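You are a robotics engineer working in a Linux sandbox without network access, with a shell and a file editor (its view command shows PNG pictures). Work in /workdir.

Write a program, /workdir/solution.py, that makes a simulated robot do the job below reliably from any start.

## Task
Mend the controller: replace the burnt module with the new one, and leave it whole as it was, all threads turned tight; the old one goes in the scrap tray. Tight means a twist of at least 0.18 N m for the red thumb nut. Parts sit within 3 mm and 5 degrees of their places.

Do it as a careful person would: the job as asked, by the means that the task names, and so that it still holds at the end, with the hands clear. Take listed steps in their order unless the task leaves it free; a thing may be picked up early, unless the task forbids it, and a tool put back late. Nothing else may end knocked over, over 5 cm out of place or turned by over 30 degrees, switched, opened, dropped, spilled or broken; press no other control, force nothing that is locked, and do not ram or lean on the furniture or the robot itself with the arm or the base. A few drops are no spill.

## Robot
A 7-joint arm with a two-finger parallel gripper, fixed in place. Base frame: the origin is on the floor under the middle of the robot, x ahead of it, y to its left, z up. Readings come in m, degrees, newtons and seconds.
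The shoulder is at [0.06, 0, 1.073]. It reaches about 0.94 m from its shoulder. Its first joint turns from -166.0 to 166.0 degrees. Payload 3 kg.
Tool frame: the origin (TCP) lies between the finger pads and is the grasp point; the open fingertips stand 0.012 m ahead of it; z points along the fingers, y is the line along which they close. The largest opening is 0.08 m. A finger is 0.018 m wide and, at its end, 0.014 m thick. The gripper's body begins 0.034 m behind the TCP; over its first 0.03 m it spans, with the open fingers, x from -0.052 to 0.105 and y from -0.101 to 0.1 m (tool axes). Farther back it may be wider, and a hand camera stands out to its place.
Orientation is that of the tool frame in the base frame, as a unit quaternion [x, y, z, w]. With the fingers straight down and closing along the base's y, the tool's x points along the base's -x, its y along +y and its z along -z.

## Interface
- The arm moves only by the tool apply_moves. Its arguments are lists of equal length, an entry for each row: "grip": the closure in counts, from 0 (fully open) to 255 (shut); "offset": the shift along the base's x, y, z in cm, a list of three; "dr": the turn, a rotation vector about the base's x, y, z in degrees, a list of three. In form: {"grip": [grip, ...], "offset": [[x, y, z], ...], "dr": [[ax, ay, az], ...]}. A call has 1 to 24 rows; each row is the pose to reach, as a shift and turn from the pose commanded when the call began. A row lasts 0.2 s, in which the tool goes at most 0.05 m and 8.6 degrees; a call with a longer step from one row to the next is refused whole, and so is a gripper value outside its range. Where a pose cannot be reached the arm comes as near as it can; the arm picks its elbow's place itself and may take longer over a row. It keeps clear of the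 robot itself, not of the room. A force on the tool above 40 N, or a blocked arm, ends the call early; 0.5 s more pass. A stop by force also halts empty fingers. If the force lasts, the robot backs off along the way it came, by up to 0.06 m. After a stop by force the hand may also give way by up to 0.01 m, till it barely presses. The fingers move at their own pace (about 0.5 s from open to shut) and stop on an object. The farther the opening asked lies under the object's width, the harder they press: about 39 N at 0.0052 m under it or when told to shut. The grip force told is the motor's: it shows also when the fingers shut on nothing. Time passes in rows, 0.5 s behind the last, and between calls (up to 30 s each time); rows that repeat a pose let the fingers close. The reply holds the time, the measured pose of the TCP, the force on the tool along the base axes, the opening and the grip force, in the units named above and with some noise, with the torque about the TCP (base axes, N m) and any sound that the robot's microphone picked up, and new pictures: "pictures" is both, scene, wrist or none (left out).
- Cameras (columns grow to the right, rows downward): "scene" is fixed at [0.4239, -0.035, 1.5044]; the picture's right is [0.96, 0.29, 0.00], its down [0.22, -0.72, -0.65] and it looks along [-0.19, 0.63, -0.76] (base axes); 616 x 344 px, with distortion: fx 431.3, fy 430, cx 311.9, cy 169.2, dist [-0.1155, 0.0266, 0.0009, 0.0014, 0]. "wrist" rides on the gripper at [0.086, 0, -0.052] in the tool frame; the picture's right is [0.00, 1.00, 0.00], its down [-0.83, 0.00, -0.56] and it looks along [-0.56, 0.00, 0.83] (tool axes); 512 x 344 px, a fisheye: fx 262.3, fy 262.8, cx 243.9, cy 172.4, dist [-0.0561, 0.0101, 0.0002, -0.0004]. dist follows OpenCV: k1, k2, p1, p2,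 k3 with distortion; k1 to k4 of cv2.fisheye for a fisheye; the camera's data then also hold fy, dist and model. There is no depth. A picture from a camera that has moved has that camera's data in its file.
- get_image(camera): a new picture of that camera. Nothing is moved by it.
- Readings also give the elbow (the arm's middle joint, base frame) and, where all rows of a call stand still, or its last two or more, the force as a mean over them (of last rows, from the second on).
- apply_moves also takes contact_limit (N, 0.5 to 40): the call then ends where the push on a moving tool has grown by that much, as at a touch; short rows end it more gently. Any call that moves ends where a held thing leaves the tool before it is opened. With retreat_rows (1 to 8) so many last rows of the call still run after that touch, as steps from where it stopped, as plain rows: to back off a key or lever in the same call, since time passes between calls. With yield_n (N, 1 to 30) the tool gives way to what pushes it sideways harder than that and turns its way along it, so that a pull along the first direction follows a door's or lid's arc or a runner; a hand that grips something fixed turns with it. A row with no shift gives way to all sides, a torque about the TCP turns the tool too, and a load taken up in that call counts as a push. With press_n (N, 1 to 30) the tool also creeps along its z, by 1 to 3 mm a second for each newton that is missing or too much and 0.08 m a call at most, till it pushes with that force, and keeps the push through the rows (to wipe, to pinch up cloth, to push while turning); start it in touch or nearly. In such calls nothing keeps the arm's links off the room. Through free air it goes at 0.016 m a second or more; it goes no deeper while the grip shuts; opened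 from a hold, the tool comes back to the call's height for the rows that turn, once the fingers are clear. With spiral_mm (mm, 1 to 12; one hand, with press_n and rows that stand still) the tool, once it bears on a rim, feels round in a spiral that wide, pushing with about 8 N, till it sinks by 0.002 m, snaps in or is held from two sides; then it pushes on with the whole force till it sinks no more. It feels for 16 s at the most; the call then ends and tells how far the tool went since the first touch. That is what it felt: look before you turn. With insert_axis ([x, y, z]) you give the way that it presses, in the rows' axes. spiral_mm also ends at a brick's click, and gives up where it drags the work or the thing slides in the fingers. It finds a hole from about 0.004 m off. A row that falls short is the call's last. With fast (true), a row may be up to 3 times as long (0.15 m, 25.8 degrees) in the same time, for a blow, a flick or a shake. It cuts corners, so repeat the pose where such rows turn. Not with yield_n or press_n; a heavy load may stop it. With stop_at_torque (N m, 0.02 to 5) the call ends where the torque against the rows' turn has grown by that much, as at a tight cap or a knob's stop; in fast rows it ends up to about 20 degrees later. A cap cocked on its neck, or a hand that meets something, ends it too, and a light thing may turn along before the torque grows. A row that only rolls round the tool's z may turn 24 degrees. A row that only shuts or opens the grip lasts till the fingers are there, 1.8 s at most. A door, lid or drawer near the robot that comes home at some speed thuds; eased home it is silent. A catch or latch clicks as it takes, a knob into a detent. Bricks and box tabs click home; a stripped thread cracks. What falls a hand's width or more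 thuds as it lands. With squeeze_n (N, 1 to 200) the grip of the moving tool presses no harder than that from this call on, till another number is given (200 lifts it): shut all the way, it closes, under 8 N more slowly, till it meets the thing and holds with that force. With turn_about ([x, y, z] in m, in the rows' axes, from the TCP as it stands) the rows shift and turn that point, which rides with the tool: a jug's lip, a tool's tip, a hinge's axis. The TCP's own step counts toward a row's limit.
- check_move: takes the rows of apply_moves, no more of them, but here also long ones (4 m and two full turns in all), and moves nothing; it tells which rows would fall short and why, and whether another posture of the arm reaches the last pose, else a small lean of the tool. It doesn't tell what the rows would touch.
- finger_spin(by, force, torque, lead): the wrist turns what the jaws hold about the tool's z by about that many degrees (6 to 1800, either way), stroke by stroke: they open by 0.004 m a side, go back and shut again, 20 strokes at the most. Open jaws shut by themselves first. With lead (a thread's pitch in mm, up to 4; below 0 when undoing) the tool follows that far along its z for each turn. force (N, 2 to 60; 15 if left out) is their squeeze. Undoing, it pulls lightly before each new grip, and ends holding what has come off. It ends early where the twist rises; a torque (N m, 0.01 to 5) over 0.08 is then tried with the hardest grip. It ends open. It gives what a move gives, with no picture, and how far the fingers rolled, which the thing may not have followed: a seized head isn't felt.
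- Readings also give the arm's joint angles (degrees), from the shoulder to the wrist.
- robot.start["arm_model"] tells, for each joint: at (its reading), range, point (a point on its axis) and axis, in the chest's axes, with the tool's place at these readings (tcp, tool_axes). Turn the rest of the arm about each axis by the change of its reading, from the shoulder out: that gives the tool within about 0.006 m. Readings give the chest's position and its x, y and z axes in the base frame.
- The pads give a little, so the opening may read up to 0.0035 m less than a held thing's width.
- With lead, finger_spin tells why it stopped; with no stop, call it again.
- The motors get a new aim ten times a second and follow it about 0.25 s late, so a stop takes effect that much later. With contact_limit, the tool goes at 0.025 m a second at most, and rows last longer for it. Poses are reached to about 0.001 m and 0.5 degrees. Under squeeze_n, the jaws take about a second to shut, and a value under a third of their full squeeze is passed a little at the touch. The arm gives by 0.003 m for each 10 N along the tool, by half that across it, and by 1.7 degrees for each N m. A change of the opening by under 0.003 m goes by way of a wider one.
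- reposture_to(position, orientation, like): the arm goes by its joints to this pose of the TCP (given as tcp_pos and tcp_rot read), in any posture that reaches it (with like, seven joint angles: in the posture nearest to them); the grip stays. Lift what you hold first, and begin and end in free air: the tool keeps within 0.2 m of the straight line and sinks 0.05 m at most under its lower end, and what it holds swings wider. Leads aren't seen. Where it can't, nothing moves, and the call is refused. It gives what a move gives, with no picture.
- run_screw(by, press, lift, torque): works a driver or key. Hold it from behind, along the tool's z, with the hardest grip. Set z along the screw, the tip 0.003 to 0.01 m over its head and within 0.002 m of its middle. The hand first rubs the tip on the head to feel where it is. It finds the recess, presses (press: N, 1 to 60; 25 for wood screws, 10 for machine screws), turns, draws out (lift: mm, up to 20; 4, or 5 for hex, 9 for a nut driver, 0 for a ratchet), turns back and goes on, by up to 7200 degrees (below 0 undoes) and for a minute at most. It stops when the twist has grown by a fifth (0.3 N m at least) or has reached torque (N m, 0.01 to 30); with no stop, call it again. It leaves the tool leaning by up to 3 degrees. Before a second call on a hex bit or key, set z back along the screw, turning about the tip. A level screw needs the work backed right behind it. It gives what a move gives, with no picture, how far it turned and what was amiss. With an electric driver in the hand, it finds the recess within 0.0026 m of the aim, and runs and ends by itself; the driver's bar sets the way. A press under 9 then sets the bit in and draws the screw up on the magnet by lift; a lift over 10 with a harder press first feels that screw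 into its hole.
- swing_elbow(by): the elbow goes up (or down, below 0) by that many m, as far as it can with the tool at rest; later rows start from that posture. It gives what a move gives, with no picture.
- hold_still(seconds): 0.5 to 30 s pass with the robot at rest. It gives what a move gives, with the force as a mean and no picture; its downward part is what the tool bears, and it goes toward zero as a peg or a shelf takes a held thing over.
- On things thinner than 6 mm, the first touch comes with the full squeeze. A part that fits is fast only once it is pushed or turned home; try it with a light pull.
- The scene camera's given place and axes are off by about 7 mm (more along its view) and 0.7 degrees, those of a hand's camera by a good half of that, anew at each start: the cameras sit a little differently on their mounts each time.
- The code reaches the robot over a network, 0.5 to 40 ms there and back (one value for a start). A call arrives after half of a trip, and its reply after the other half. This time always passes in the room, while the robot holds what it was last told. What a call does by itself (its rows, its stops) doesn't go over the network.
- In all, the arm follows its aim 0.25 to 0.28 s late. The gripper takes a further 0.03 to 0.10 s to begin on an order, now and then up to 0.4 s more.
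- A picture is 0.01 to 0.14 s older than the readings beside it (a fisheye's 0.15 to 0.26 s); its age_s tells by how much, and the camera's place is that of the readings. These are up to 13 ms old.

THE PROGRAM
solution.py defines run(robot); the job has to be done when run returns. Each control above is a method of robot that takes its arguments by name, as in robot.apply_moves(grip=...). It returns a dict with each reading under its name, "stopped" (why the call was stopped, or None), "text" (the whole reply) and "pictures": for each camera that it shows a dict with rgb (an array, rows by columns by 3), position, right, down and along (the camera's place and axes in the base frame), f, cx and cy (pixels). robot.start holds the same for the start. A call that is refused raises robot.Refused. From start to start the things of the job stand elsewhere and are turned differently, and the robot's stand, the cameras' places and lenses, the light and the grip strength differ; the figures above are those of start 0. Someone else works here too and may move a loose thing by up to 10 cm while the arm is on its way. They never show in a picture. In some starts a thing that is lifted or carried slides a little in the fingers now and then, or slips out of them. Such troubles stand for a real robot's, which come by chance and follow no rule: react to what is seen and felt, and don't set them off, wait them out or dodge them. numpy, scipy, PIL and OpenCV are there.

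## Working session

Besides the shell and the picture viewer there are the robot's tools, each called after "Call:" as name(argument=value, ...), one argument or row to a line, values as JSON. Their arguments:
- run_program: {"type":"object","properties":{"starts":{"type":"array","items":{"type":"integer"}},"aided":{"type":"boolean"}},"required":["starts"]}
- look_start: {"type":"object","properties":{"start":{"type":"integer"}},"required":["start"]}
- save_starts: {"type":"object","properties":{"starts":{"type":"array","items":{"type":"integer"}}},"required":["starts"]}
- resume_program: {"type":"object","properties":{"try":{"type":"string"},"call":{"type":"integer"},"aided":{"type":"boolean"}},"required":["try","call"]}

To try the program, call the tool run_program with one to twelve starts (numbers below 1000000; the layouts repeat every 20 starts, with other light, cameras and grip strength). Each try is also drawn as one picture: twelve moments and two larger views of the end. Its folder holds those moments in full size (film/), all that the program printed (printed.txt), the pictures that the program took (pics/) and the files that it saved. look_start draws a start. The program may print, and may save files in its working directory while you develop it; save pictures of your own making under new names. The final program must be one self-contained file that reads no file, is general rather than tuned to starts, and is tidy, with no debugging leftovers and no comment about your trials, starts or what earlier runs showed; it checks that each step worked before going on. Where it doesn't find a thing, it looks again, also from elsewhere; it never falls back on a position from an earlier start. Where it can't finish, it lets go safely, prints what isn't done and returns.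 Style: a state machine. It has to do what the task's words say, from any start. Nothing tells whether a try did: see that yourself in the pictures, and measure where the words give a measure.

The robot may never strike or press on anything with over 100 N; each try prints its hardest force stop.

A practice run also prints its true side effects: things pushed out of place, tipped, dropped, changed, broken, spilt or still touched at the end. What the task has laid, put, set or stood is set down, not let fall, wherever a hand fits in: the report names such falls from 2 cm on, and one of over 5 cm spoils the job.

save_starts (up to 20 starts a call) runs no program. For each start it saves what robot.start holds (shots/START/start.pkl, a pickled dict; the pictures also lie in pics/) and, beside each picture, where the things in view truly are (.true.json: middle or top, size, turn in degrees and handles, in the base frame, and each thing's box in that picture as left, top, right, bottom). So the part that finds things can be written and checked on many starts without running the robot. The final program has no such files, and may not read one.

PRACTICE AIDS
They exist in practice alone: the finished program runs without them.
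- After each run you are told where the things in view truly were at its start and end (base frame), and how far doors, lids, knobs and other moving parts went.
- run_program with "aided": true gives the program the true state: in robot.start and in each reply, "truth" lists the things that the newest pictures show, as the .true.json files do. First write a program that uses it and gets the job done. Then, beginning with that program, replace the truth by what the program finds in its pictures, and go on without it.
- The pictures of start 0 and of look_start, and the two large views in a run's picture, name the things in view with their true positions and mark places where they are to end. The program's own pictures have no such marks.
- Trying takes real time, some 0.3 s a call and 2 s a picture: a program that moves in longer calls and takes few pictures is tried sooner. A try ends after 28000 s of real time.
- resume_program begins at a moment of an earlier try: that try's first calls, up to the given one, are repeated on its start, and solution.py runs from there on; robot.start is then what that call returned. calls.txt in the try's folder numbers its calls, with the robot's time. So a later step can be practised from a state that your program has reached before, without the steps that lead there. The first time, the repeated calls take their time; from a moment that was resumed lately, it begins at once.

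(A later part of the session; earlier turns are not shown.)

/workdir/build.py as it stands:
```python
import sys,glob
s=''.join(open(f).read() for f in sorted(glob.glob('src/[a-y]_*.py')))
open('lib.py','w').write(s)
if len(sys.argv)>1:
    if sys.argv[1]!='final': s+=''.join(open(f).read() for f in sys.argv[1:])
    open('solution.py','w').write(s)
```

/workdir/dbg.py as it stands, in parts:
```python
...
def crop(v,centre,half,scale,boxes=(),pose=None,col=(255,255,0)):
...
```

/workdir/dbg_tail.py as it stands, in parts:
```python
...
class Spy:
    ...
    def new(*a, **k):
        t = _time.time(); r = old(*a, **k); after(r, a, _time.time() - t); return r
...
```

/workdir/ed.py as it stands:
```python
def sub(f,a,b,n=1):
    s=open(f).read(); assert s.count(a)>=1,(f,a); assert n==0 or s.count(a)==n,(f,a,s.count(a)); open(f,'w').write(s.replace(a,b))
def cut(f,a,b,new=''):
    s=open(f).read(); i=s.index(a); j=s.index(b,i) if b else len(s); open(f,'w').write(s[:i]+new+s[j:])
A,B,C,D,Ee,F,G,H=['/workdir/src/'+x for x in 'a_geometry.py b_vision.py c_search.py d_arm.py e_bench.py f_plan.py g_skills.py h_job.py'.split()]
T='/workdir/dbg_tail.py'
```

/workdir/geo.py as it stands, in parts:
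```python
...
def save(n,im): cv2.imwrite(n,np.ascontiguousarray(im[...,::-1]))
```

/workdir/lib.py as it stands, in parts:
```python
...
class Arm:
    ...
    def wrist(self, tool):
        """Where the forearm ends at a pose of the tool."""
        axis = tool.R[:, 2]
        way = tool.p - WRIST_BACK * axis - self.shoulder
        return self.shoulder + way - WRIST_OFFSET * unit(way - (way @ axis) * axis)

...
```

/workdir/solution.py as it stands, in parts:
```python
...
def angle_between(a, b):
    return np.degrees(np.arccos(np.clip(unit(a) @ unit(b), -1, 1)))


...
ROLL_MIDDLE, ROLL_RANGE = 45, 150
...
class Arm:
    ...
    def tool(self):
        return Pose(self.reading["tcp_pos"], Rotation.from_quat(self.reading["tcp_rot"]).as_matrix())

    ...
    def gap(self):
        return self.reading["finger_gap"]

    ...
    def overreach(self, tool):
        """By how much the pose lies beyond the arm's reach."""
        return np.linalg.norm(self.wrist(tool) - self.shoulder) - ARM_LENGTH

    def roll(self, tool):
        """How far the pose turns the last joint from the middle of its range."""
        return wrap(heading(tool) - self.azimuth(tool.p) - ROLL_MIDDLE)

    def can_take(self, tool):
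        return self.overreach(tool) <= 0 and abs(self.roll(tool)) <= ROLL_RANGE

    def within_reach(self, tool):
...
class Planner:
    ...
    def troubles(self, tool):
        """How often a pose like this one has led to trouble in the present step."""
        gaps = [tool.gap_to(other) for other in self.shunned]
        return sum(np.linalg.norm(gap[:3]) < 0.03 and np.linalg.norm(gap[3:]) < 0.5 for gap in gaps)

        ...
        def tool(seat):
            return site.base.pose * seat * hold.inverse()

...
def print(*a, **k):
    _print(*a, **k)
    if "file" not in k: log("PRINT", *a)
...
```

```bash
cd /workdir && for r in 017_start7113 024_start9813; do grep calibrate runs/$r/log.txt; grep -B3 "robot's body" runs/$r/log.txt | cut -c1-260 | head -9; done; grep -h "out of reach" runs/0[12]*/log.txt | sed 's/.*(row [0-9]*: //; s/; short.*//' | sort | uniq -c
```

```text
  calibrate 0.91 [574.9  19.2 785.2] -89.97 [-1.7  0.7 -1.8]
      pic 104
    recognise 0.53 new module at [-115.3 -116.1  -23.1] yaw 44.8 tilt 96.1 ERR [-0.5 -0.4  2.7] dyaw 179.3 true tilt 99 (3 views, 2.2s)
  inspect False new module
      apply t=803 [-129.6 -287.8   63.5] yaw 14.5 lean 0.3 F [0.3, -0.2, 0.4] gap 20.2/0 q7 -29  out of reach, approached as far as the arm can: row 10 (row 10: the arm would meet the robot's body; short by 0.02 m and 7.0 degrees)
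  calibrate 0.90 [575.2  20.1 785.4] -90.01 [-0.6  1.3 -4. ]
    recognise 0.35 burnt module at [ -93.8 -337.9  -15.3] yaw -105.0 tilt 74.5 ERR [-106.9 -201.2   12.2] dyaw -94.2 true tilt 0 (6 views, 15.8s)
    recognise -0.00 burnt module at [-90.5 -46.3 -28.6] yaw 132.3 tilt 108.8 ERR [-105.3   89.2   -2.4] dyaw 143.2 true tilt 0 (6 views, 23.1s)
    recognise 0.29 burnt module at [  11. -339.  -17.] yaw -94.3 tilt 92.8 ERR [  -1.8 -201.6    9.8] dyaw -83.4 true tilt 0 (6 views, 19.4s)
      apply t=763 [-123.  -286.3  103. ] yaw -0.2 lean 1.3 F [0.1, -0.4, 0.3] gap 19.9/0 q7 -6  out of reach, approached as far as the arm can: row 6 (row 6: the arm would meet the robot's body; short by 0.014 m and 0.0 degrees)
      pic 96
      apply t=764 [-123.3 -286.2  102. ] yaw 0.8 lean 1.4 F [0.2, 0.7, -0.3] gap 19.9/0 q7 -7  out of reach, approached as far as the arm can: row 1 (row 1: the arm would meet the robot's body; short by 0.005 m and 6.0 degrees)
      pic 97
      apply t=764 [-122.6 -287.   102.1] yaw 1.4 lean 1.4 F [-0.5, 0.2, -0.1] gap 19.9/0 q7 -8  out of reach, approached as far as the arm can: row 1 (row 1: the arm would meet the robot's body; short by 0.003 m and 7.0 degrees)
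      pic 98
      4 PRINT Could not find a thing this time: the arm stopped on its way: out of reach.
      6 PRINT Could not fit the new module this time: the arm stopped on its way: out of reach.
      4 joint 2, 4 at its end (1 is at the shoulder)
      1 joint 3, 7 at its end (1 is at the shoulder)
     12 joint 4 at its end (1 is at the shoulder)
     24 the arm would meet the robot's body
```

```bash
cd /workdir && python - <<'E'
from ed import *
sub(D,"""        return self.overreach(tool) <= 0 and abs(self.roll(tool)) <= ROLL_RANGE
""","""        return self.overreach(tool) <= 0 and abs(self.roll(tool)) + angle_between(tool.R[:, 2], -Z) <= ROLL_RANGE
""")
sub(F,'''"""How often a pose like this one has led to trouble in the present step."""''','''"""How often a pose like this one, or one a little above it, has led to trouble in the present step."""''')
sub(F,"np.linalg.norm(gap[:3]) < 0.03 and","np.linalg.norm(gap[:3] * [1, 1, 0.5]) < 0.03 and")
E
python build.py final && awk 'length>140' solution.py | wc -l && python -m pyflakes solution.py 2>&1 | head; python - <<'E'
import ast,re
s=open('/workdir/solution.py').read()
t=ast.parse(s)
names=set()
for n in ast.walk(t):
    if isinstance(n,(ast.FunctionDef,ast.ClassDef)): names.add(n.name)
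    if isinstance(n,ast.Name) and isinstance(n.ctx,ast.Store): names.add(n.id)
    if isinstance(n,ast.Attribute) and isinstance(n.ctx,ast.Store): names.add(n.attr)
print([n for n in names if len(re.findall(r'\b'+re.escape(n)+r'\b',s))<2])
E
wc solution.py; grep -n "open(\|pickle\|truth" solution.py; cp -r src src_026; cp solution.py final_026.py
```

```text
0
python3.13: No module named pyflakes
['__mul__']
 1843 10441 89405 solution.py
```

Call:
run_program(
  starts=[61015,61104,61201,61302,61403,61505,61607,61709,61810,61911,62013,62118],
)

```text
start 61015: the program ran to its end; ended at 1176 s after 362 calls; force stops 0; side effects: none; picture: runs/026_start61015/film.png
truly, at the start (base frame, m): power module middle [0.357, 0.598, 0.799], turned -45.0 degrees; new module middle [0.308, 0.441, 0.754], turned 134.0 degrees; power module middle [0.428, 0.527, 0.799], turned -45.0 degrees; clamp bar middle [0.392, 0.562, 0.81], turned -45.0 degrees; red thumb nut middle [0.323, 0.631, 0.822], turned -45.0 degrees; red thumb nut middle [0.462, 0.493, 0.822], turned -45.0 degrees; burnt module middle [0.392, 0.562, 0.799], turned -45.0 degrees; scrap tray top [0.382, 0.397, 0.744], turned -40.0 degrees; pink foam pad middle [0.184, 0.594, 0.746], turned -42.0 degrees; scrap tray middle [0.382, 0.397, 0.752], turned -40.0 degrees; heater controller block middle [0.392, 0.562, 0.782], turned -45.0 degrees
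truly, at the end (base frame, m): power module middle [0.357, 0.596, 0.799], turned -45.0 degrees; new module middle [0.392, 0.56, 0.799], turned -45.0 degrees; power module middle [0.428, 0.526, 0.799], turned -45.0 degrees; clamp bar middle [0.392, 0.561, 0.81], turned -44.0 degrees; red thumb nut middle [0.323, 0.629, 0.822], turned 100.0 degrees; red thumb nut middle [0.462, 0.492, 0.822], turned 82.0 degrees; burnt module middle [0.385, 0.395, 0.758], turned -40.0 degrees; scrap tray top [0.382, 0.397, 0.744], turned -40.0 degrees; heater controller block middle [0.392, 0.561, 0.782], turned -45.0 degrees; scrap tray middle [0.382, 0.397, 0.752], turned -40.0 degrees; pink foam pad middle [0.184, 0.594, 0.746], turned -42.0 degrees; leaflet middle [0.546, 0.771, 0.873], turned -56.0 degrees; orange plug middle [0.148, 0.808, 0.746], turned -45.0 degrees; orange lead middle [0.057, 0.75, 0.743]
Done: the new module is in, both nuts are tight and the burnt module is in the tray.

start 61104: the program ran to its end; ended at 1268 s after 407 calls; force stops 0; side effects: none; picture: runs/026_start61104/film.png
truly, at the start (base frame, m): power module middle [0.43, 0.625, 0.799], turned 0.0 degrees; new module middle [0.341, 0.514, 0.766], turned -176.0 degrees; power module middle [0.53, 0.625, 0.799], turned 0.0 degrees; clamp bar middle [0.48, 0.625, 0.81], turned 0.0 degrees; red thumb nut middle [0.382, 0.625, 0.822], turned 0.0 degrees; red thumb nut middle [0.578, 0.625, 0.822], turned 0.0 degrees; burnt module middle [0.48, 0.625, 0.799], turned 0.0 degrees; scrap tray top [0.543, 0.484, 0.744], turned -114.0 degrees; pink foam pad middle [0.309, 0.529, 0.746], turned 5.0 degrees; heater controller block middle [0.48, 0.625, 0.782], turned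 0.0 degrees; scrap tray middle [0.543, 0.484, 0.752], turned -114.0 degrees; orange lead middle [0.11, 0.521, 0.743]; orange plug middle [0.134, 0.626, 0.746], turned 0.0 degrees; orange plug middle [0.086, 0.626, 0.746], turned 0.0 degrees
truly, at the end (base frame, m): power module middle [0.432, 0.618, 0.799], turned -5.0 degrees; new module middle [0.482, 0.614, 0.799], turned -4.0 degrees; power module middle [0.532, 0.61, 0.799], turned -5.0 degrees; clamp bar middle [0.483, 0.614, 0.81], turned -5.0 degrees; red thumb nut middle [0.384, 0.622, 0.822], turned -59.0 degrees; red thumb nut middle [0.58, 0.606, 0.822], turned -46.0 degrees; burnt module middle [0.544, 0.485, 0.758], turned 4.0 degrees; scrap tray top [0.543, 0.484, 0.744], turned -114.0 degrees; heater controller block middle [0.482, 0.614, 0.782], turned -5.0 degrees; scrap tray middle [0.543, 0.484, 0.752], turned -114.0 degrees; pink foam pad middle [0.309, 0.529, 0.746], turned 5.0 degrees; leaflet middle [0.457, 0.858, 0.873], turned -7.0 degrees; orange plug middle [0.134, 0.626, 0.746], turned 0.0 degrees; orange lead middle [0.11, 0.521, 0.743]
Done: the new module is in, both nuts are tight and the burnt module is in the tray.

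start 61201: the program ran to its end; ended at 1156 s after 355 calls; force stops 0; side effects: none; picture: runs/026_start61201/film.png
truly, at the start (base frame, m): power module middle [0.357, 0.668, 0.799], turned -45.0 degrees; new module middle [0.173, 0.744, 0.754], turned -79.0 degrees; power module middle [0.428, 0.598, 0.799], turned -45.0 degrees; clamp bar middle [0.392, 0.633, 0.81], turned -45.0 degrees; red thumb nut middle [0.323, 0.702, 0.822], turned -45.0 degrees; red thumb nut middle [0.462, 0.564, 0.822], turned -45.0 degrees; burnt module middle [0.392, 0.633, 0.799], turned -45.0 degrees; scrap tray top [0.334, 0.501, 0.744], turned 120.0 degrees
truly, at the end (base frame, m): power module middle [0.358, 0.667, 0.799], turned -45.0 degrees; new module middle [0.393, 0.632, 0.799], turned -45.0 degrees; power module middle [0.428, 0.596, 0.799], turned -45.0 degrees; clamp bar middle [0.393, 0.632, 0.81], turned -45.0 degrees; red thumb nut middle [0.324, 0.701, 0.822], turned 108.0 degrees; red thumb nut middle [0.462, 0.562, 0.822], turned 95.0 degrees; burnt module middle [0.335, 0.499, 0.758], turned -44.0 degrees; scrap tray top [0.334, 0.501, 0.744], turned 120.0 degrees; heater controller block middle [0.393, 0.632, 0.782], turned -45.0 degrees; scrap tray middle [0.334, 0.501, 0.752], turned 120.0 degrees; pink foam pad middle [0.184, 0.664, 0.746], turned -42.0 degrees; leaflet middle [0.501, 0.805, 0.873], turned -56.0 degrees; orange plug middle [0.148, 0.878, 0.746], turned -45.0 degrees; orange lead middle [0.057, 0.821, 0.743]
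Done: the new module is in, both nuts are tight and the burnt module is in the tray.

start 61302: the program ran to its end; ended at 1198 s after 380 calls; force stops 0; side effects: none; picture: runs/026_start61302/film.png
truly, at the start (base frame, m): power module middle [0.428, 0.598, 0.799], turned -45.0 degrees; new module middle [0.308, 0.678, 0.754], turned 158.0 degrees; power module middle [0.499, 0.527, 0.799], turned -45.0 degrees; clamp bar middle [0.463, 0.562, 0.81], turned -45.0 degrees; red thumb nut middle [0.394, 0.631, 0.822], turned -45.0 degrees; red thumb nut middle [0.532, 0.493, 0.822], turned -45.0 degrees; burnt module middle [0.463, 0.562, 0.799], turned -45.0 degrees; scrap tray top [0.477, 0.352, 0.744], turned -68.0 degrees; scrap tray middle [0.477, 0.352, 0.752], turned -68.0 degrees; heater controller block middle [0.463, 0.562, 0.782], turned -45.0 degrees
truly, at the end (base frame, m): power module middle [0.427, 0.598, 0.799], turned -45.0 degrees; new module middle [0.463, 0.563, 0.799], turned -45.0 degrees; power module middle [0.497, 0.527, 0.799], turned -45.0 degrees; clamp bar middle [0.462, 0.563, 0.81], turned -45.0 degrees; red thumb nut middle [0.393, 0.632, 0.822], turned 85.0 degrees; red thumb nut middle [0.531, 0.493, 0.822], turned 82.0 degrees; burnt module middle [0.478, 0.351, 0.758], turned -38.0 degrees; scrap tray top [0.477, 0.352, 0.744], turned -68.0 degrees; heater controller block middle [0.462, 0.563, 0.782], turned -45.0 degrees; scrap tray middle [0.477, 0.352, 0.752], turned -68.0 degrees; pink foam pad middle [0.255, 0.594, 0.746], turned -42.0 degrees; leaflet middle [0.605, 0.732, 0.873], turned -35.0 degrees; orange plug middle [0.219, 0.808, 0.746], turned -45.0 degrees; orange lead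 middle [0.128, 0.75, 0.743]
Done: the new module is in, both nuts are tight and the burnt module is in the tray.

start 61403: the program ran to its end; ended at 1157 s after 333 calls; force stops 0; side effects: none; picture: runs/026_start61403/film.png
truly, at the start (base frame, m): power module middle [0.392, 0.491, 0.799], turned -45.0 degrees; new module middle [0.178, 0.545, 0.76], turned 13.0 degrees; power module middle [0.463, 0.421, 0.799], turned -45.0 degrees; clamp bar middle [0.428, 0.456, 0.81], turned -45.0 degrees; red thumb nut middle [0.359, 0.525, 0.822], turned -45.0 degrees; red thumb nut middle [0.497, 0.387, 0.822], turned -45.0 degrees; burnt module middle [0.428, 0.456, 0.799], turned -45.0 degrees; scrap tray top [0.552, 0.291, 0.744], turned 122.0 degrees; heater controller block middle [0.428, 0.456, 0.782], turned -45.0 degrees; pink foam pad middle [0.213, 0.496, 0.746], turned -74.0 degrees; scrap tray middle [0.552, 0.291, 0.752], turned 122.0 degrees; leaflet middle [0.613, 0.651, 0.873], turned -38.0 degrees; orange plug middle [0.184, 0.701, 0.746], turned -45.0 degrees
truly, at the end (base frame, m): power module middle [0.391, 0.491, 0.799], turned -45.0 degrees; new module middle [0.426, 0.456, 0.799], turned -45.0 degrees; power module middle [0.461, 0.42, 0.799], turned -45.0 degrees; clamp bar middle [0.427, 0.455, 0.81], turned -45.0 degrees; red thumb nut middle [0.357, 0.525, 0.822], turned 94.0 degrees; red thumb nut middle [0.495, 0.386, 0.822], turned 89.0 degrees; burnt module middle [0.552, 0.289, 0.758], turned -13.0 degrees; scrap tray top [0.552, 0.291, 0.744], turned 122.0 degrees; heater controller block middle [0.426, 0.455, 0.782], turned -45.0 degrees; pink foam pad middle [0.213, 0.495, 0.746], turned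 -74.0 degrees; scrap tray middle [0.552, 0.291, 0.752], turned 122.0 degrees; leaflet middle [0.613, 0.651, 0.873], turned -38.0 degrees; orange plug middle [0.184, 0.701, 0.746], turned -45.0 degrees; orange lead middle [0.092, 0.644, 0.743]
Done: the new module is in, both nuts are tight and the burnt module is in the tray.

start 61505: the program ran to its end; ended at 1160 s after 351 calls; force stops 0; side effects: none; picture: runs/026_start61505/film.png
truly, at the start (base frame, m): power module middle [0.322, 0.633, 0.799], turned -45.0 degrees; new module middle [0.195, 0.744, 0.754], turned -159.0 degrees; power module middle [0.392, 0.562, 0.799], turned -45.0 degrees; clamp bar middle [0.357, 0.598, 0.81], turned -45.0 degrees; red thumb nut middle [0.288, 0.667, 0.822], turned -45.0 degrees; red thumb nut middle [0.426, 0.528, 0.822], turned -45.0 degrees; burnt module middle [0.357, 0.598, 0.799], turned -45.0 degrees; scrap tray top [0.334, 0.444, 0.744], turned -53.0 degrees; pink foam pad middle [0.148, 0.629, 0.746], turned -42.0 degrees; scrap tray middle [0.334, 0.444, 0.752], turned -53.0 degrees; heater controller block middle [0.357, 0.598, 0.782], turned -45.0 degrees; orange lead middle [0.022, 0.785, 0.743]; orange plug middle [0.113, 0.843, 0.746], turned -45.0 degrees; orange plug middle [0.079, 0.877, 0.746], turned -45.0 degrees
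truly, at the end (base frame, m): power module middle [0.321, 0.632, 0.799], turned -45.0 degrees; new module middle [0.357, 0.597, 0.799], turned -45.0 degrees; power module middle [0.392, 0.562, 0.799], turned -45.0 degrees; clamp bar middle [0.358, 0.597, 0.81], turned -45.0 degrees; red thumb nut middle [0.287, 0.666, 0.822], turned 93.0 degrees; red thumb nut middle [0.426, 0.528, 0.822], turned 82.0 degrees; burnt module middle [0.338, 0.44, 0.758], turned -38.0 degrees; scrap tray top [0.334, 0.444, 0.744], turned -53.0 degrees; heater controller block middle [0.356, 0.597, 0.782], turned -45.0 degrees; scrap tray middle [0.334, 0.444, 0.752], turned -53.0 degrees; pink foam pad middle [0.148, 0.629, 0.746], turned -42.0 degrees; leaflet middle [0.538, 0.8, 0.873], turned -39.0 degrees; orange plug middle [0.113, 0.843, 0.746], turned -45.0 degrees; orange lead middle [0.022, 0.785, 0.743]
Done: the new module is in, both nuts are tight and the burnt module is in the tray.

start 61607: the program ran to its end; ended at 1161 s after 354 calls; force stops 0; side effects: none; picture: runs/026_start61607/film.png
truly, at the start (base frame, m): power module middle [0.392, 0.562, 0.799], turned -45.0 degrees; new module middle [0.275, 0.637, 0.766], turned -123.0 degrees; power module middle [0.463, 0.491, 0.799], turned -45.0 degrees; clamp bar middle [0.428, 0.527, 0.81], turned -45.0 degrees; red thumb nut middle [0.359, 0.596, 0.822], turned -45.0 degrees; red thumb nut middle [0.497, 0.457, 0.822], turned -45.0 degrees; burnt module middle [0.428, 0.527, 0.799], turned -45.0 degrees; scrap tray top [0.352, 0.418, 0.744], turned 17.0 degrees; scrap tray middle [0.352, 0.418, 0.752], turned 17.0 degrees; heater controller block middle [0.428, 0.527, 0.782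], turned -45.0 degrees
truly, at the end (base frame, m): power module middle [0.392, 0.561, 0.799], turned -46.0 degrees; new module middle [0.427, 0.525, 0.799], turned -46.0 degrees; power module middle [0.462, 0.49, 0.799], turned -46.0 degrees; clamp bar middle [0.427, 0.525, 0.81], turned -46.0 degrees; red thumb nut middle [0.359, 0.595, 0.822], turned 83.0 degrees; red thumb nut middle [0.496, 0.455, 0.822], turned 76.0 degrees; burnt module middle [0.353, 0.416, 0.758], turned -43.0 degrees; scrap tray top [0.352, 0.418, 0.744], turned 17.0 degrees; heater controller block middle [0.427, 0.525, 0.782], turned -46.0 degrees; scrap tray middle [0.352, 0.418, 0.752], turned 17.0 degrees; leaflet middle [0.558, 0.67, 0.873], turned -45.0 degrees; pink foam pad middle [0.242, 0.645, 0.746], turned -49.0 degrees; orange plug middle [0.184, 0.772, 0.746], turned -45.0 degrees; orange lead middle [0.092, 0.715, 0.743]
Done: the new module is in, both nuts are tight and the burnt module is in the tray.

start 61709: the program ran to its end; ended at 1258 s after 416 calls; force stops 0; side effects: none; picture: runs/026_start61709/film.png
truly, at the start (base frame, m): power module middle [0.675, 0.42, 0.799], turned -90.0 degrees; new module middle [0.617, 0.57, 0.754], turned -149.0 degrees; power module middle [0.675, 0.32, 0.799], turned -90.0 degrees; clamp bar middle [0.675, 0.37, 0.81], turned -90.0 degrees; red thumb nut middle [0.675, 0.468, 0.822], turned -90.0 degrees; red thumb nut middle [0.675, 0.272, 0.822], turned -90.0 degrees; burnt module middle [0.675, 0.37, 0.799], turned -90.0 degrees; scrap tray top [0.531, 0.24, 0.744], turned -80.0 degrees; scrap tray middle [0.531, 0.24, 0.752], turned -80.0 degrees
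truly, at the end (base frame, m): power module middle [0.674, 0.42, 0.799], turned -90.0 degrees; new module middle [0.675, 0.369, 0.799], turned -90.0 degrees; power module middle [0.675, 0.32, 0.799], turned -90.0 degrees; clamp bar middle [0.675, 0.37, 0.81], turned -90.0 degrees; red thumb nut middle [0.674, 0.468, 0.822], turned 54.0 degrees; red thumb nut middle [0.675, 0.272, 0.822], turned 15.0 degrees; burnt module middle [0.532, 0.239, 0.758], turned -96.0 degrees; scrap tray top [0.531, 0.24, 0.744], turned -80.0 degrees; heater controller block middle [0.674, 0.37, 0.782], turned -90.0 degrees; scrap tray middle [0.531, 0.24, 0.752], turned -80.0 degrees; leaflet middle [0.854, 0.398, 0.873], turned -88.0 degrees; pink foam pad middle [0.55, 0.54, 0.746], turned -87.0 degrees; orange plug middle [0.676, 0.716, 0.746], turned -90.0 degrees; orange lead middle [0.571, 0.74, 0.743]
Done: the new module is in, both nuts are tight and the burnt module is in the tray.

start 61810: the program ran to its end; ended at 1299 s after 420 calls; force stops 0; side effects: none; picture: runs/026_start61810/film.png
truly, at the start (base frame, m): power module middle [0.357, 0.598, 0.799], turned -45.0 degrees; new module middle [0.191, 0.697, 0.754], turned 106.0 degrees; power module middle [0.428, 0.527, 0.799], turned -45.0 degrees; clamp bar middle [0.392, 0.562, 0.81], turned -45.0 degrees; red thumb nut middle [0.323, 0.631, 0.822], turned -45.0 degrees; red thumb nut middle [0.462, 0.493, 0.822], turned -45.0 degrees; burnt module middle [0.392, 0.562, 0.799], turned -45.0 degrees; scrap tray top [0.405, 0.377, 0.744], turned -37.0 degrees; pink foam pad middle [0.184, 0.594, 0.746], turned -42.0 degrees; orange lead middle [0.057, 0.75, 0.743]
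truly, at the end (base frame, m): power module middle [0.356, 0.597, 0.799], turned -45.0 degrees; new module middle [0.392, 0.561, 0.799], turned -45.0 degrees; power module middle [0.427, 0.526, 0.799], turned -45.0 degrees; clamp bar middle [0.391, 0.561, 0.81], turned -45.0 degrees; red thumb nut middle [0.322, 0.63, 0.822], turned 91.0 degrees; red thumb nut middle [0.461, 0.492, 0.822], turned 86.0 degrees; burnt module middle [0.409, 0.381, 0.758], turned -142.0 degrees; scrap tray top [0.406, 0.377, 0.744], turned -37.0 degrees; heater controller block middle [0.392, 0.561, 0.782], turned -45.0 degrees; scrap tray middle [0.406, 0.377, 0.752], turned -37.0 degrees; pink foam pad middle [0.184, 0.594, 0.746], turned -42.0 degrees; leaflet middle [0.564, 0.773, 0.873], turned -54.0 degrees; orange plug middle [0.148, 0.808, 0.746], turned -45.0 degrees; orange lead middle [0.057, 0.75, 0.743]
Could not put the burnt module in the scrap tray this time: the burnt module slipped out of the fingers.
Done: the new module is in, both nuts are tight and the burnt module is in the tray.

start 61911: the program ran to its end; ended at 1177 s after 366 calls; force stops 0; side effects: none; picture: runs/026_start61911/film.png
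truly, at the start (base frame, m): power module middle [0.357, 0.598, 0.799], turned -45.0 degrees; new module middle [0.245, 0.532, 0.754], turned -42.0 degrees; power module middle [0.428, 0.527, 0.799], turned -45.0 degrees; clamp bar middle [0.392, 0.562, 0.81], turned -45.0 degrees; red thumb nut middle [0.323, 0.631, 0.822], turned -45.0 degrees; red thumb nut middle [0.462, 0.493, 0.822], turned -45.0 degrees; burnt module middle [0.392, 0.562, 0.799], turned -45.0 degrees; scrap tray top [0.37, 0.381, 0.744], turned -62.0 degrees; scrap tray middle [0.37, 0.381, 0.752], turned -62.0 degrees; heater controller block middle [0.392, 0.562, 0.782], turned -45.0 degrees; pink foam pad middle [0.184, 0.594, 0.746], turned -42.0 degrees
truly, at the end (base frame, m): power module middle [0.356, 0.599, 0.799], turned -45.0 degrees; new module middle [0.391, 0.563, 0.799], turned -45.0 degrees; power module middle [0.426, 0.528, 0.799], turned -45.0 degrees; clamp bar middle [0.391, 0.562, 0.81], turned -45.0 degrees; red thumb nut middle [0.322, 0.633, 0.822], turned 87.0 degrees; red thumb nut middle [0.46, 0.493, 0.822], turned 59.0 degrees; burnt module middle [0.37, 0.379, 0.758], turned -51.0 degrees; scrap tray top [0.37, 0.381, 0.744], turned -62.0 degrees; heater controller block middle [0.391, 0.563, 0.782], turned -45.0 degrees; scrap tray middle [0.37, 0.381, 0.752], turned -62.0 degrees; pink foam pad middle [0.184, 0.594, 0.746], turned -42.0 degrees; leaflet middle [0.529, 0.765, 0.873], turned -34.0 degrees; orange plug middle [0.148, 0.808, 0.746], turned -45.0 degrees; orange lead middle [0.057, 0.75, 0.743]
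Done: the new module is in, both nuts are tight and the burnt module is in the tray.

start 62013: the program ran to its end; ended at 1176 s after 352 calls; force stops 0; side effects: none; picture: runs/026_start62013/film.png
truly, at the start (base frame, m): power module middle [0.575, 0.07, 0.799], turned -90.0 degrees; new module middle [0.465, 0.265, 0.754], turned 114.0 degrees; power module middle [0.575, -0.03, 0.799], turned -90.0 degrees; clamp bar middle [0.575, 0.02, 0.81], turned -90.0 degrees; red thumb nut middle [0.575, 0.118, 0.822], turned -90.0 degrees; red thumb nut middle [0.575, -0.078, 0.822], turned -90.0 degrees; burnt module middle [0.575, 0.02, 0.799], turned -90.0 degrees; scrap tray top [0.437, -0.02, 0.744], turned -81.0 degrees; pink foam pad middle [0.45, 0.19, 0.746], turned -87.0 degrees; orange lead middle [0.471, 0.39, 0.743]; orange plug middle [0.576, 0.366, 0.746], turned -90.0 degrees; orange plug middle [0.576, 0.414, 0.746], turned -90.0 degrees; black lead middle [0.467, 0.488, 0.743]; black plug middle [0.572, 0.464, 0.746], turned -90.0 degrees; heater controller block middle [0.575, 0.02, 0.782], turned -90.0 degrees; scrap tray middle [0.437, -0.02, 0.752], turned -81.0 degrees
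truly, at the end (base frame, m): power module middle [0.573, 0.07, 0.799], turned -90.0 degrees; new module middle [0.573, 0.02, 0.799], turned -90.0 degrees; power module middle [0.573, -0.03, 0.799], turned -90.0 degrees; clamp bar middle [0.573, 0.02, 0.81], turned -90.0 degrees; red thumb nut middle [0.572, 0.118, 0.822], turned 58.0 degrees; red thumb nut middle [0.574, -0.078, 0.822], turned -120.0 degrees; burnt module middle [0.437, -0.02, 0.758], turned -96.0 degrees; scrap tray top [0.437, -0.02, 0.744], turned -81.0 degrees; heater controller block middle [0.573, 0.02, 0.782], turned -90.0 degrees; scrap tray middle [0.437, -0.02, 0.752], turned -81.0 degrees; pink foam pad middle [0.45, 0.19, 0.746], turned -87.0 degrees; leaflet middle [0.823, 0.03, 0.873], turned -89.0 degrees; orange plug middle [0.576, 0.366, 0.746], turned -90.0 degrees; orange lead middle [0.471, 0.39, 0.743]
Done: the new module is in, both nuts are tight and the burnt module is in the tray.

start 62118: the program ran to its end; ended at 1292 s after 419 calls; force stops 0; side effects: none; picture: runs/026_start62118/film.png
truly, at the start (base frame, m): power module middle [0.463, 0.491, 0.799], turned -45.0 degrees; new module middle [0.346, 0.549, 0.754], turned -152.0 degrees; power module middle [0.534, 0.421, 0.799], turned -45.0 degrees; clamp bar middle [0.499, 0.456, 0.81], turned -45.0 degrees; red thumb nut middle [0.429, 0.525, 0.822], turned -45.0 degrees; red thumb nut middle [0.568, 0.387, 0.822], turned -45.0 degrees; burnt module middle [0.499, 0.456, 0.799], turned -45.0 degrees; scrap tray top [0.416, 0.331, 0.744], turned 133.0 degrees; scrap tray middle [0.416, 0.331, 0.752], turned 133.0 degrees
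truly, at the end (base frame, m): power module middle [0.461, 0.492, 0.799], turned -45.0 degrees; new module middle [0.496, 0.457, 0.799], turned -45.0 degrees; power module middle [0.532, 0.421, 0.799], turned -45.0 degrees; clamp bar middle [0.497, 0.457, 0.81], turned -45.0 degrees; red thumb nut middle [0.427, 0.526, 0.822], turned 108.0 degrees; red thumb nut middle [0.566, 0.387, 0.822], turned 94.0 degrees; burnt module middle [0.415, 0.333, 0.758], turned -47.0 degrees; scrap tray top [0.416, 0.331, 0.744], turned 133.0 degrees; heater controller block middle [0.497, 0.456, 0.782], turned -45.0 degrees; scrap tray middle [0.416, 0.331, 0.752], turned 133.0 degrees; pink foam pad middle [0.29, 0.488, 0.746], turned -42.0 degrees; leaflet middle [0.628, 0.642, 0.873], turned -49.0 degrees; orange plug middle [0.255, 0.701, 0.746], turned -45.0 degrees; orange lead middle [0.163, 0.644, 0.743]
Could not fit the new module this time: the fingers did not close on the new module.
Could not lay the clamp bar on its studs this time: the clamp bar slipped out of the fingers.
Done: the new module is in, both nuts are tight and the burnt module is in the tray.
```

View /workdir/runs/026_start61104/film.png

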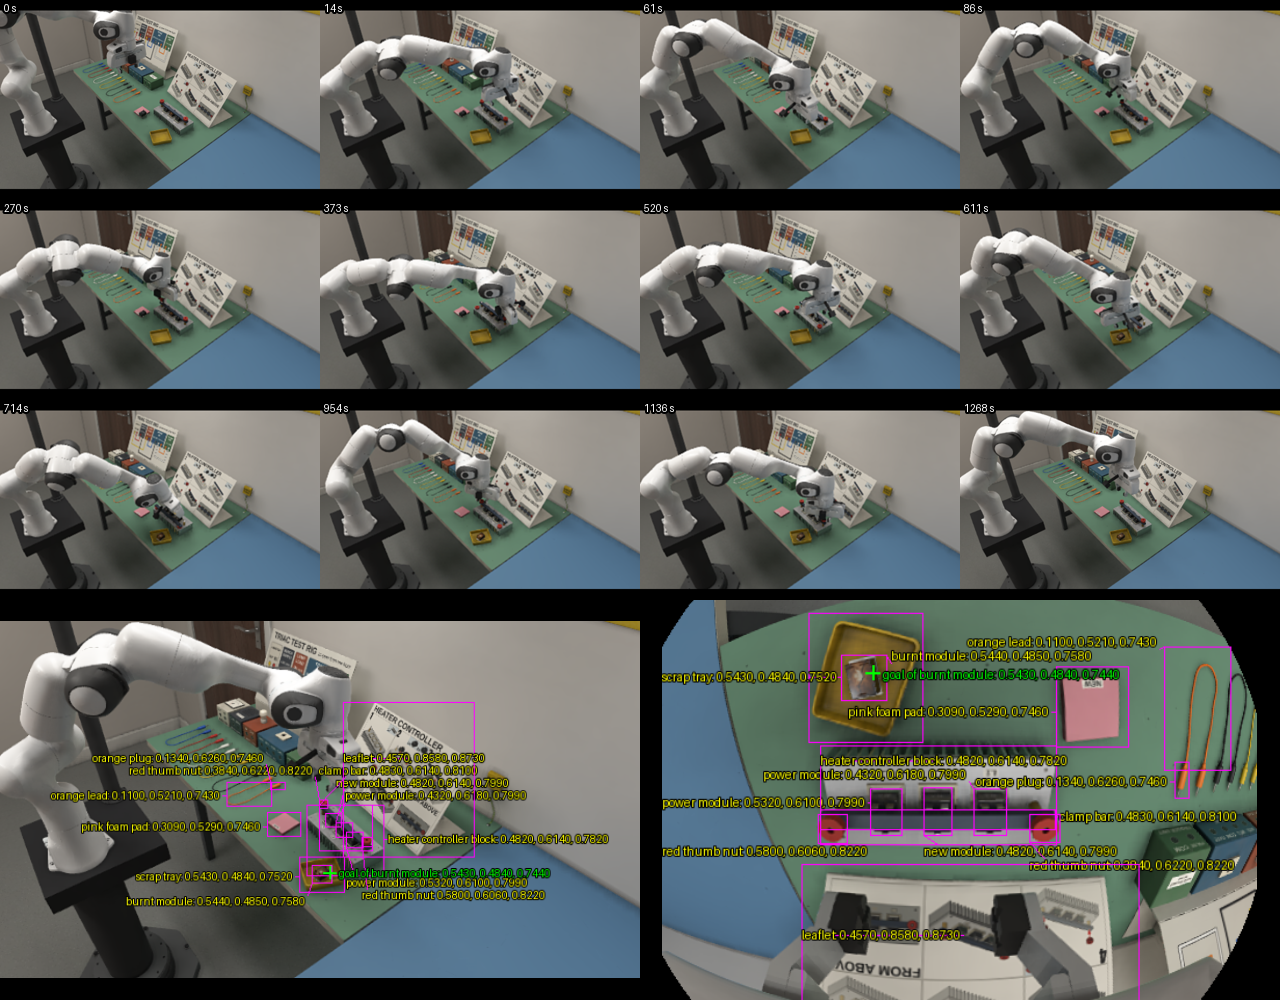

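View /workdir/runs/026_start62118/film.png

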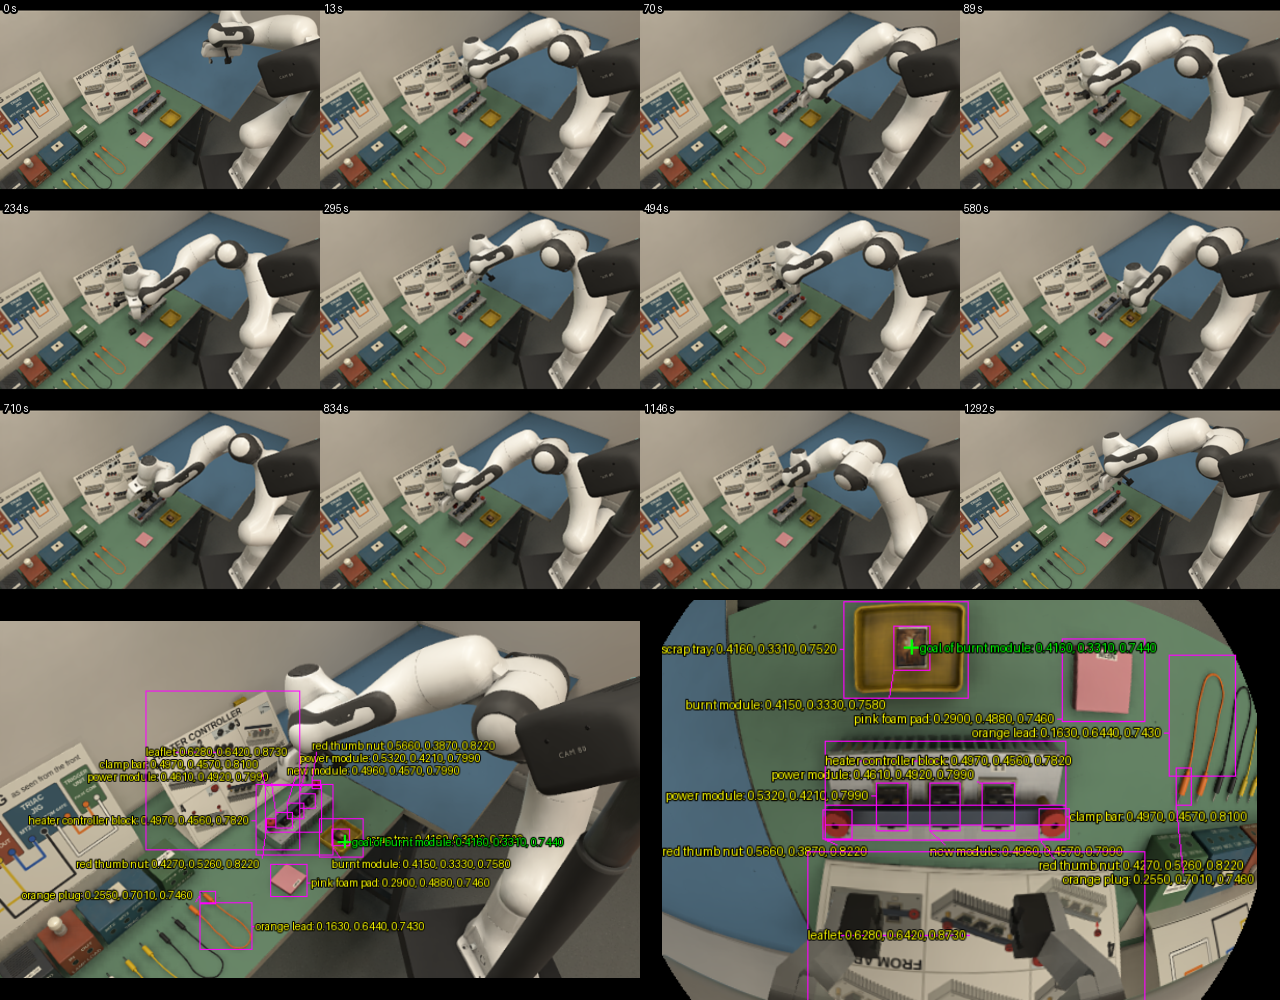

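View /workdir/runs/026_start61810/film.png

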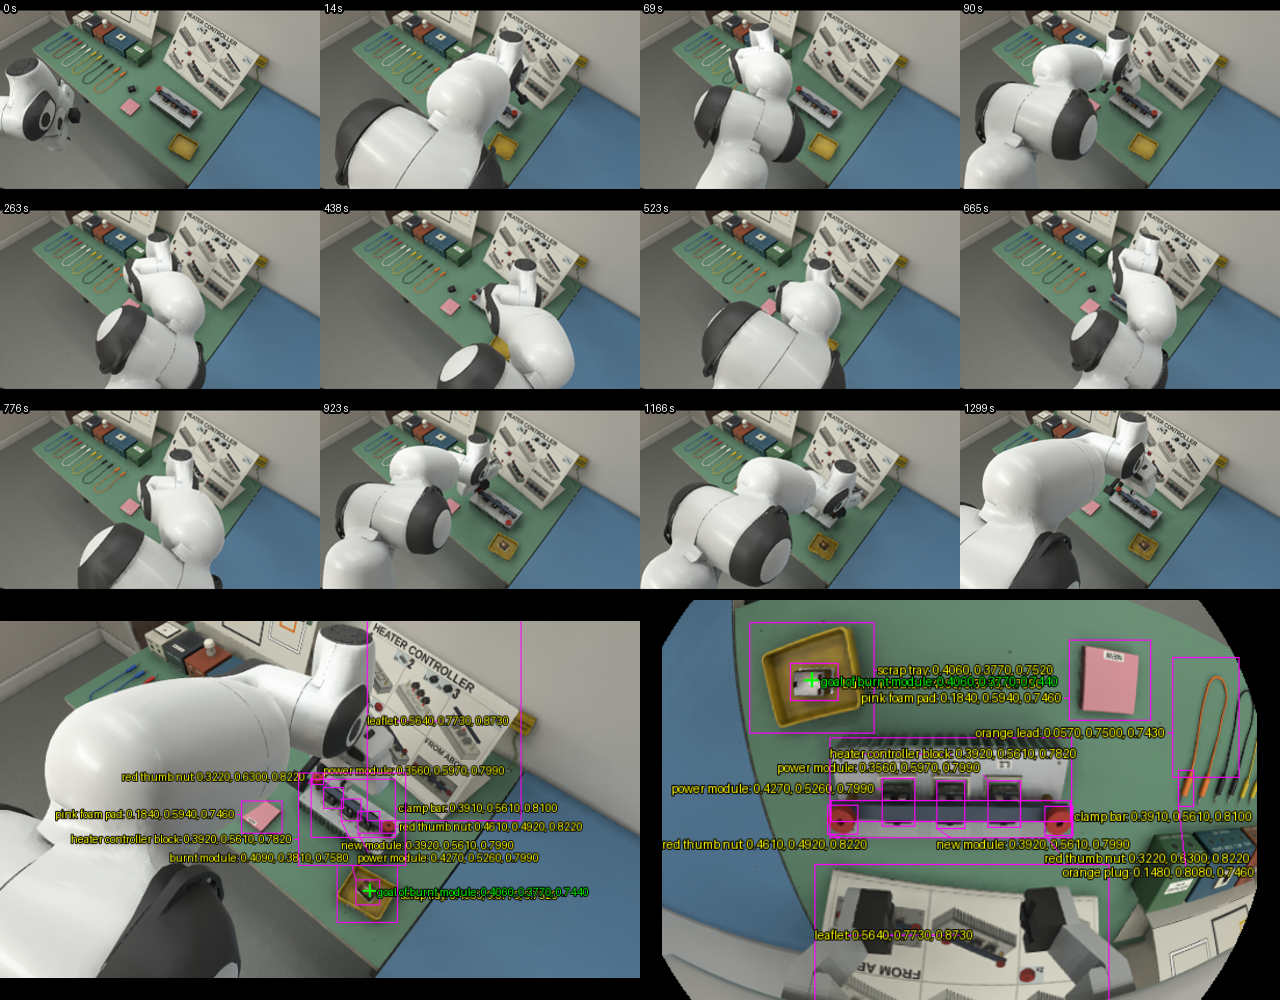

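```bash
cd /workdir && cmp solution.py final_026.py && echo same; ls runs/026_start61104 runs/026_start61104/film; head -5 runs/026_start61104/calls.txt | cut -c1-250; grep -n finger_spin runs/026_start61104/calls.txt | cut -c1-200
```

```text
same
runs/026_start61104:
calls.txt
film
film.png
pics
printed.txt
solution.py

runs/026_start61104/film:
00_0s.png
01_14s.png
02_61s.png
03_86s.png
04_270s.png
05_373s.png
06_520s.png
07_611s.png
08_714s.png
09_954s.png
10_1136s.png
11_1268s.png
1 0.0 s get_image
2 3.6 s apply_moves
3 3.6 s get_image
4 6.9 s apply_moves
5 6.9 s get_image
41:41 153.6 s finger_spin
42:42 226.0 s finger_spin
43:43 269.6 s finger_spin
71:71 372.7 s finger_spin
72:72 446.9 s finger_spin
74:74 492.5 s finger_spin
307:307 893.6 s finger_spin
309:309 954.2 s finger_spin
311:311 988.7 s finger_spin
376:376 1136.0 s finger_spin
378:378 1197.9 s finger_spin
380:380 1232.3 s finger_spin
```

```bash
cd /workdir && cat > endm.py <<'E'
import sys,glob
from PIL import Image, ImageDraw
runs=sys.argv[2:]
W,H=480,310
cols=3; rows=(len(runs)+cols-1)//cols
M=Image.new('RGB',(cols*W,rows*H))
for k,r in enumerate(runs):
    f=sorted(glob.glob('runs/*%s/film.png'%r))[-1]
    im=Image.open(f).convert('RGB').crop((660,600,1260,900)).resize((W,240))
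    im=Image.open(f).convert('RGB').crop((700,600,1165,900)).resize((W,H))
    ImageDraw.Draw(im).text((4,H-14),r,fill=(255,255,255))
    M.paste(im,((k%cols)*W,(k//cols)*H))
M.save(sys.argv[1])
E
python endm.py v/end026.png 61015 61201 61302 61403 61505 61607 61709 61911 62013; cat runs/026_start62118/printed.txt
```

```text
Could not fit the new module this time: the fingers did not close on the new module.
Could not lay the clamp bar on its studs this time: the clamp bar slipped out of the fingers.
Done: the new module is in, both nuts are tight and the burnt module is in the tray.
```

View /workdir/v/end026.png

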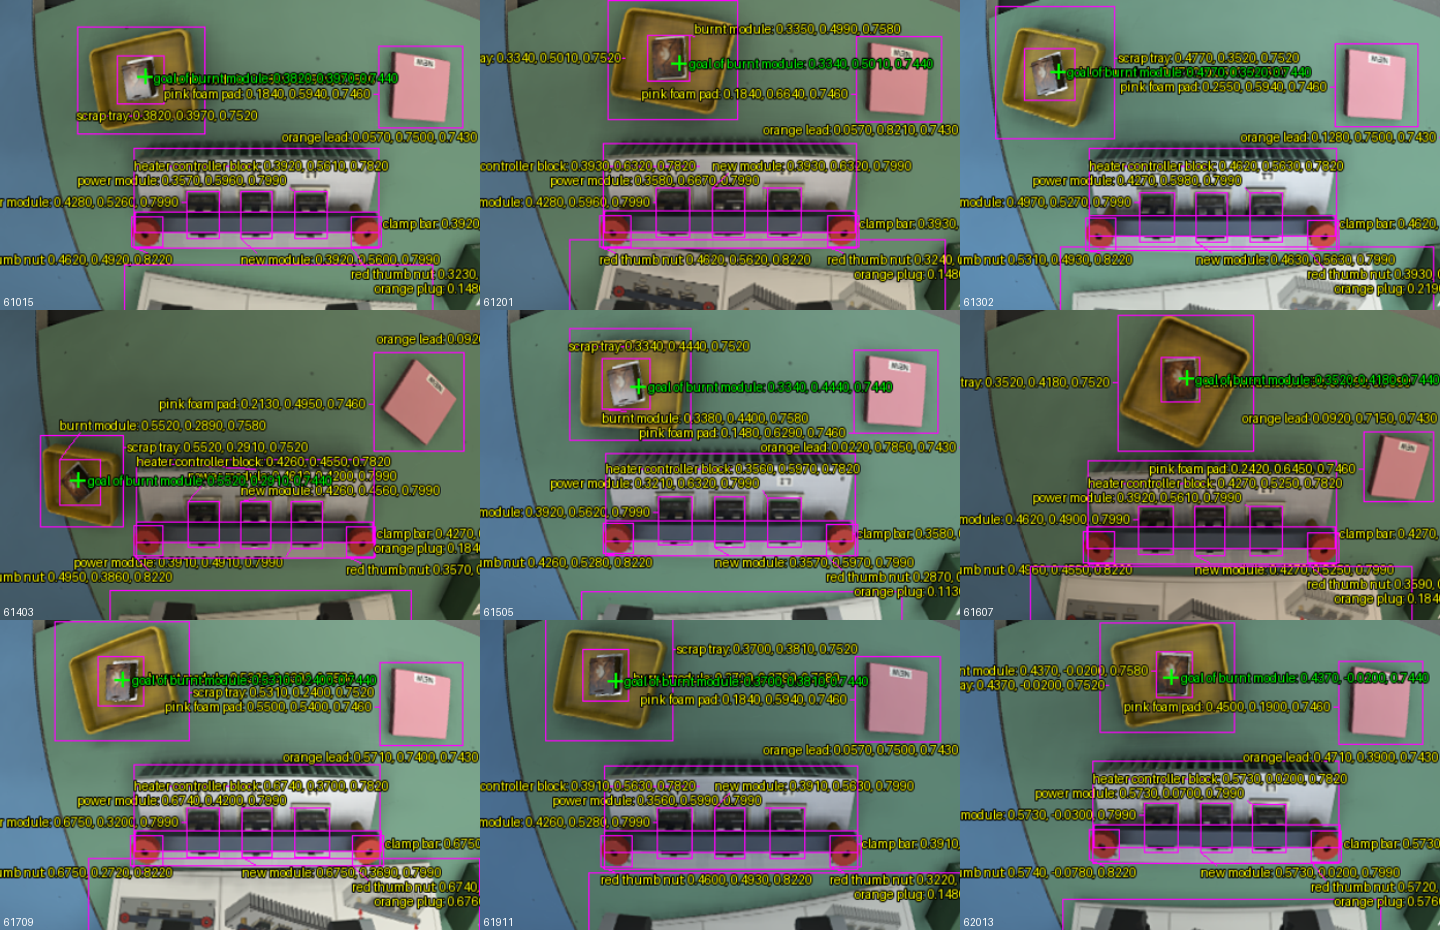

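```bash
cd /workdir && python - <<'E'
import glob
from PIL import Image
fs=sorted(glob.glob('runs/026_start61810/pics/*wrist.png'))[-3:]
print(fs)
M=Image.new('RGB',(3*512,344))
for k,f in enumerate(fs): M.paste(Image.open(f).convert('RGB'),(k*512,0))
M.save('v/e61810.png')
E
```

```text
['runs/026_start61810/pics/449_wrist.png', 'runs/026_start61810/pics/451_wrist.png', 'runs/026_start61810/pics/454_wrist.png']
```

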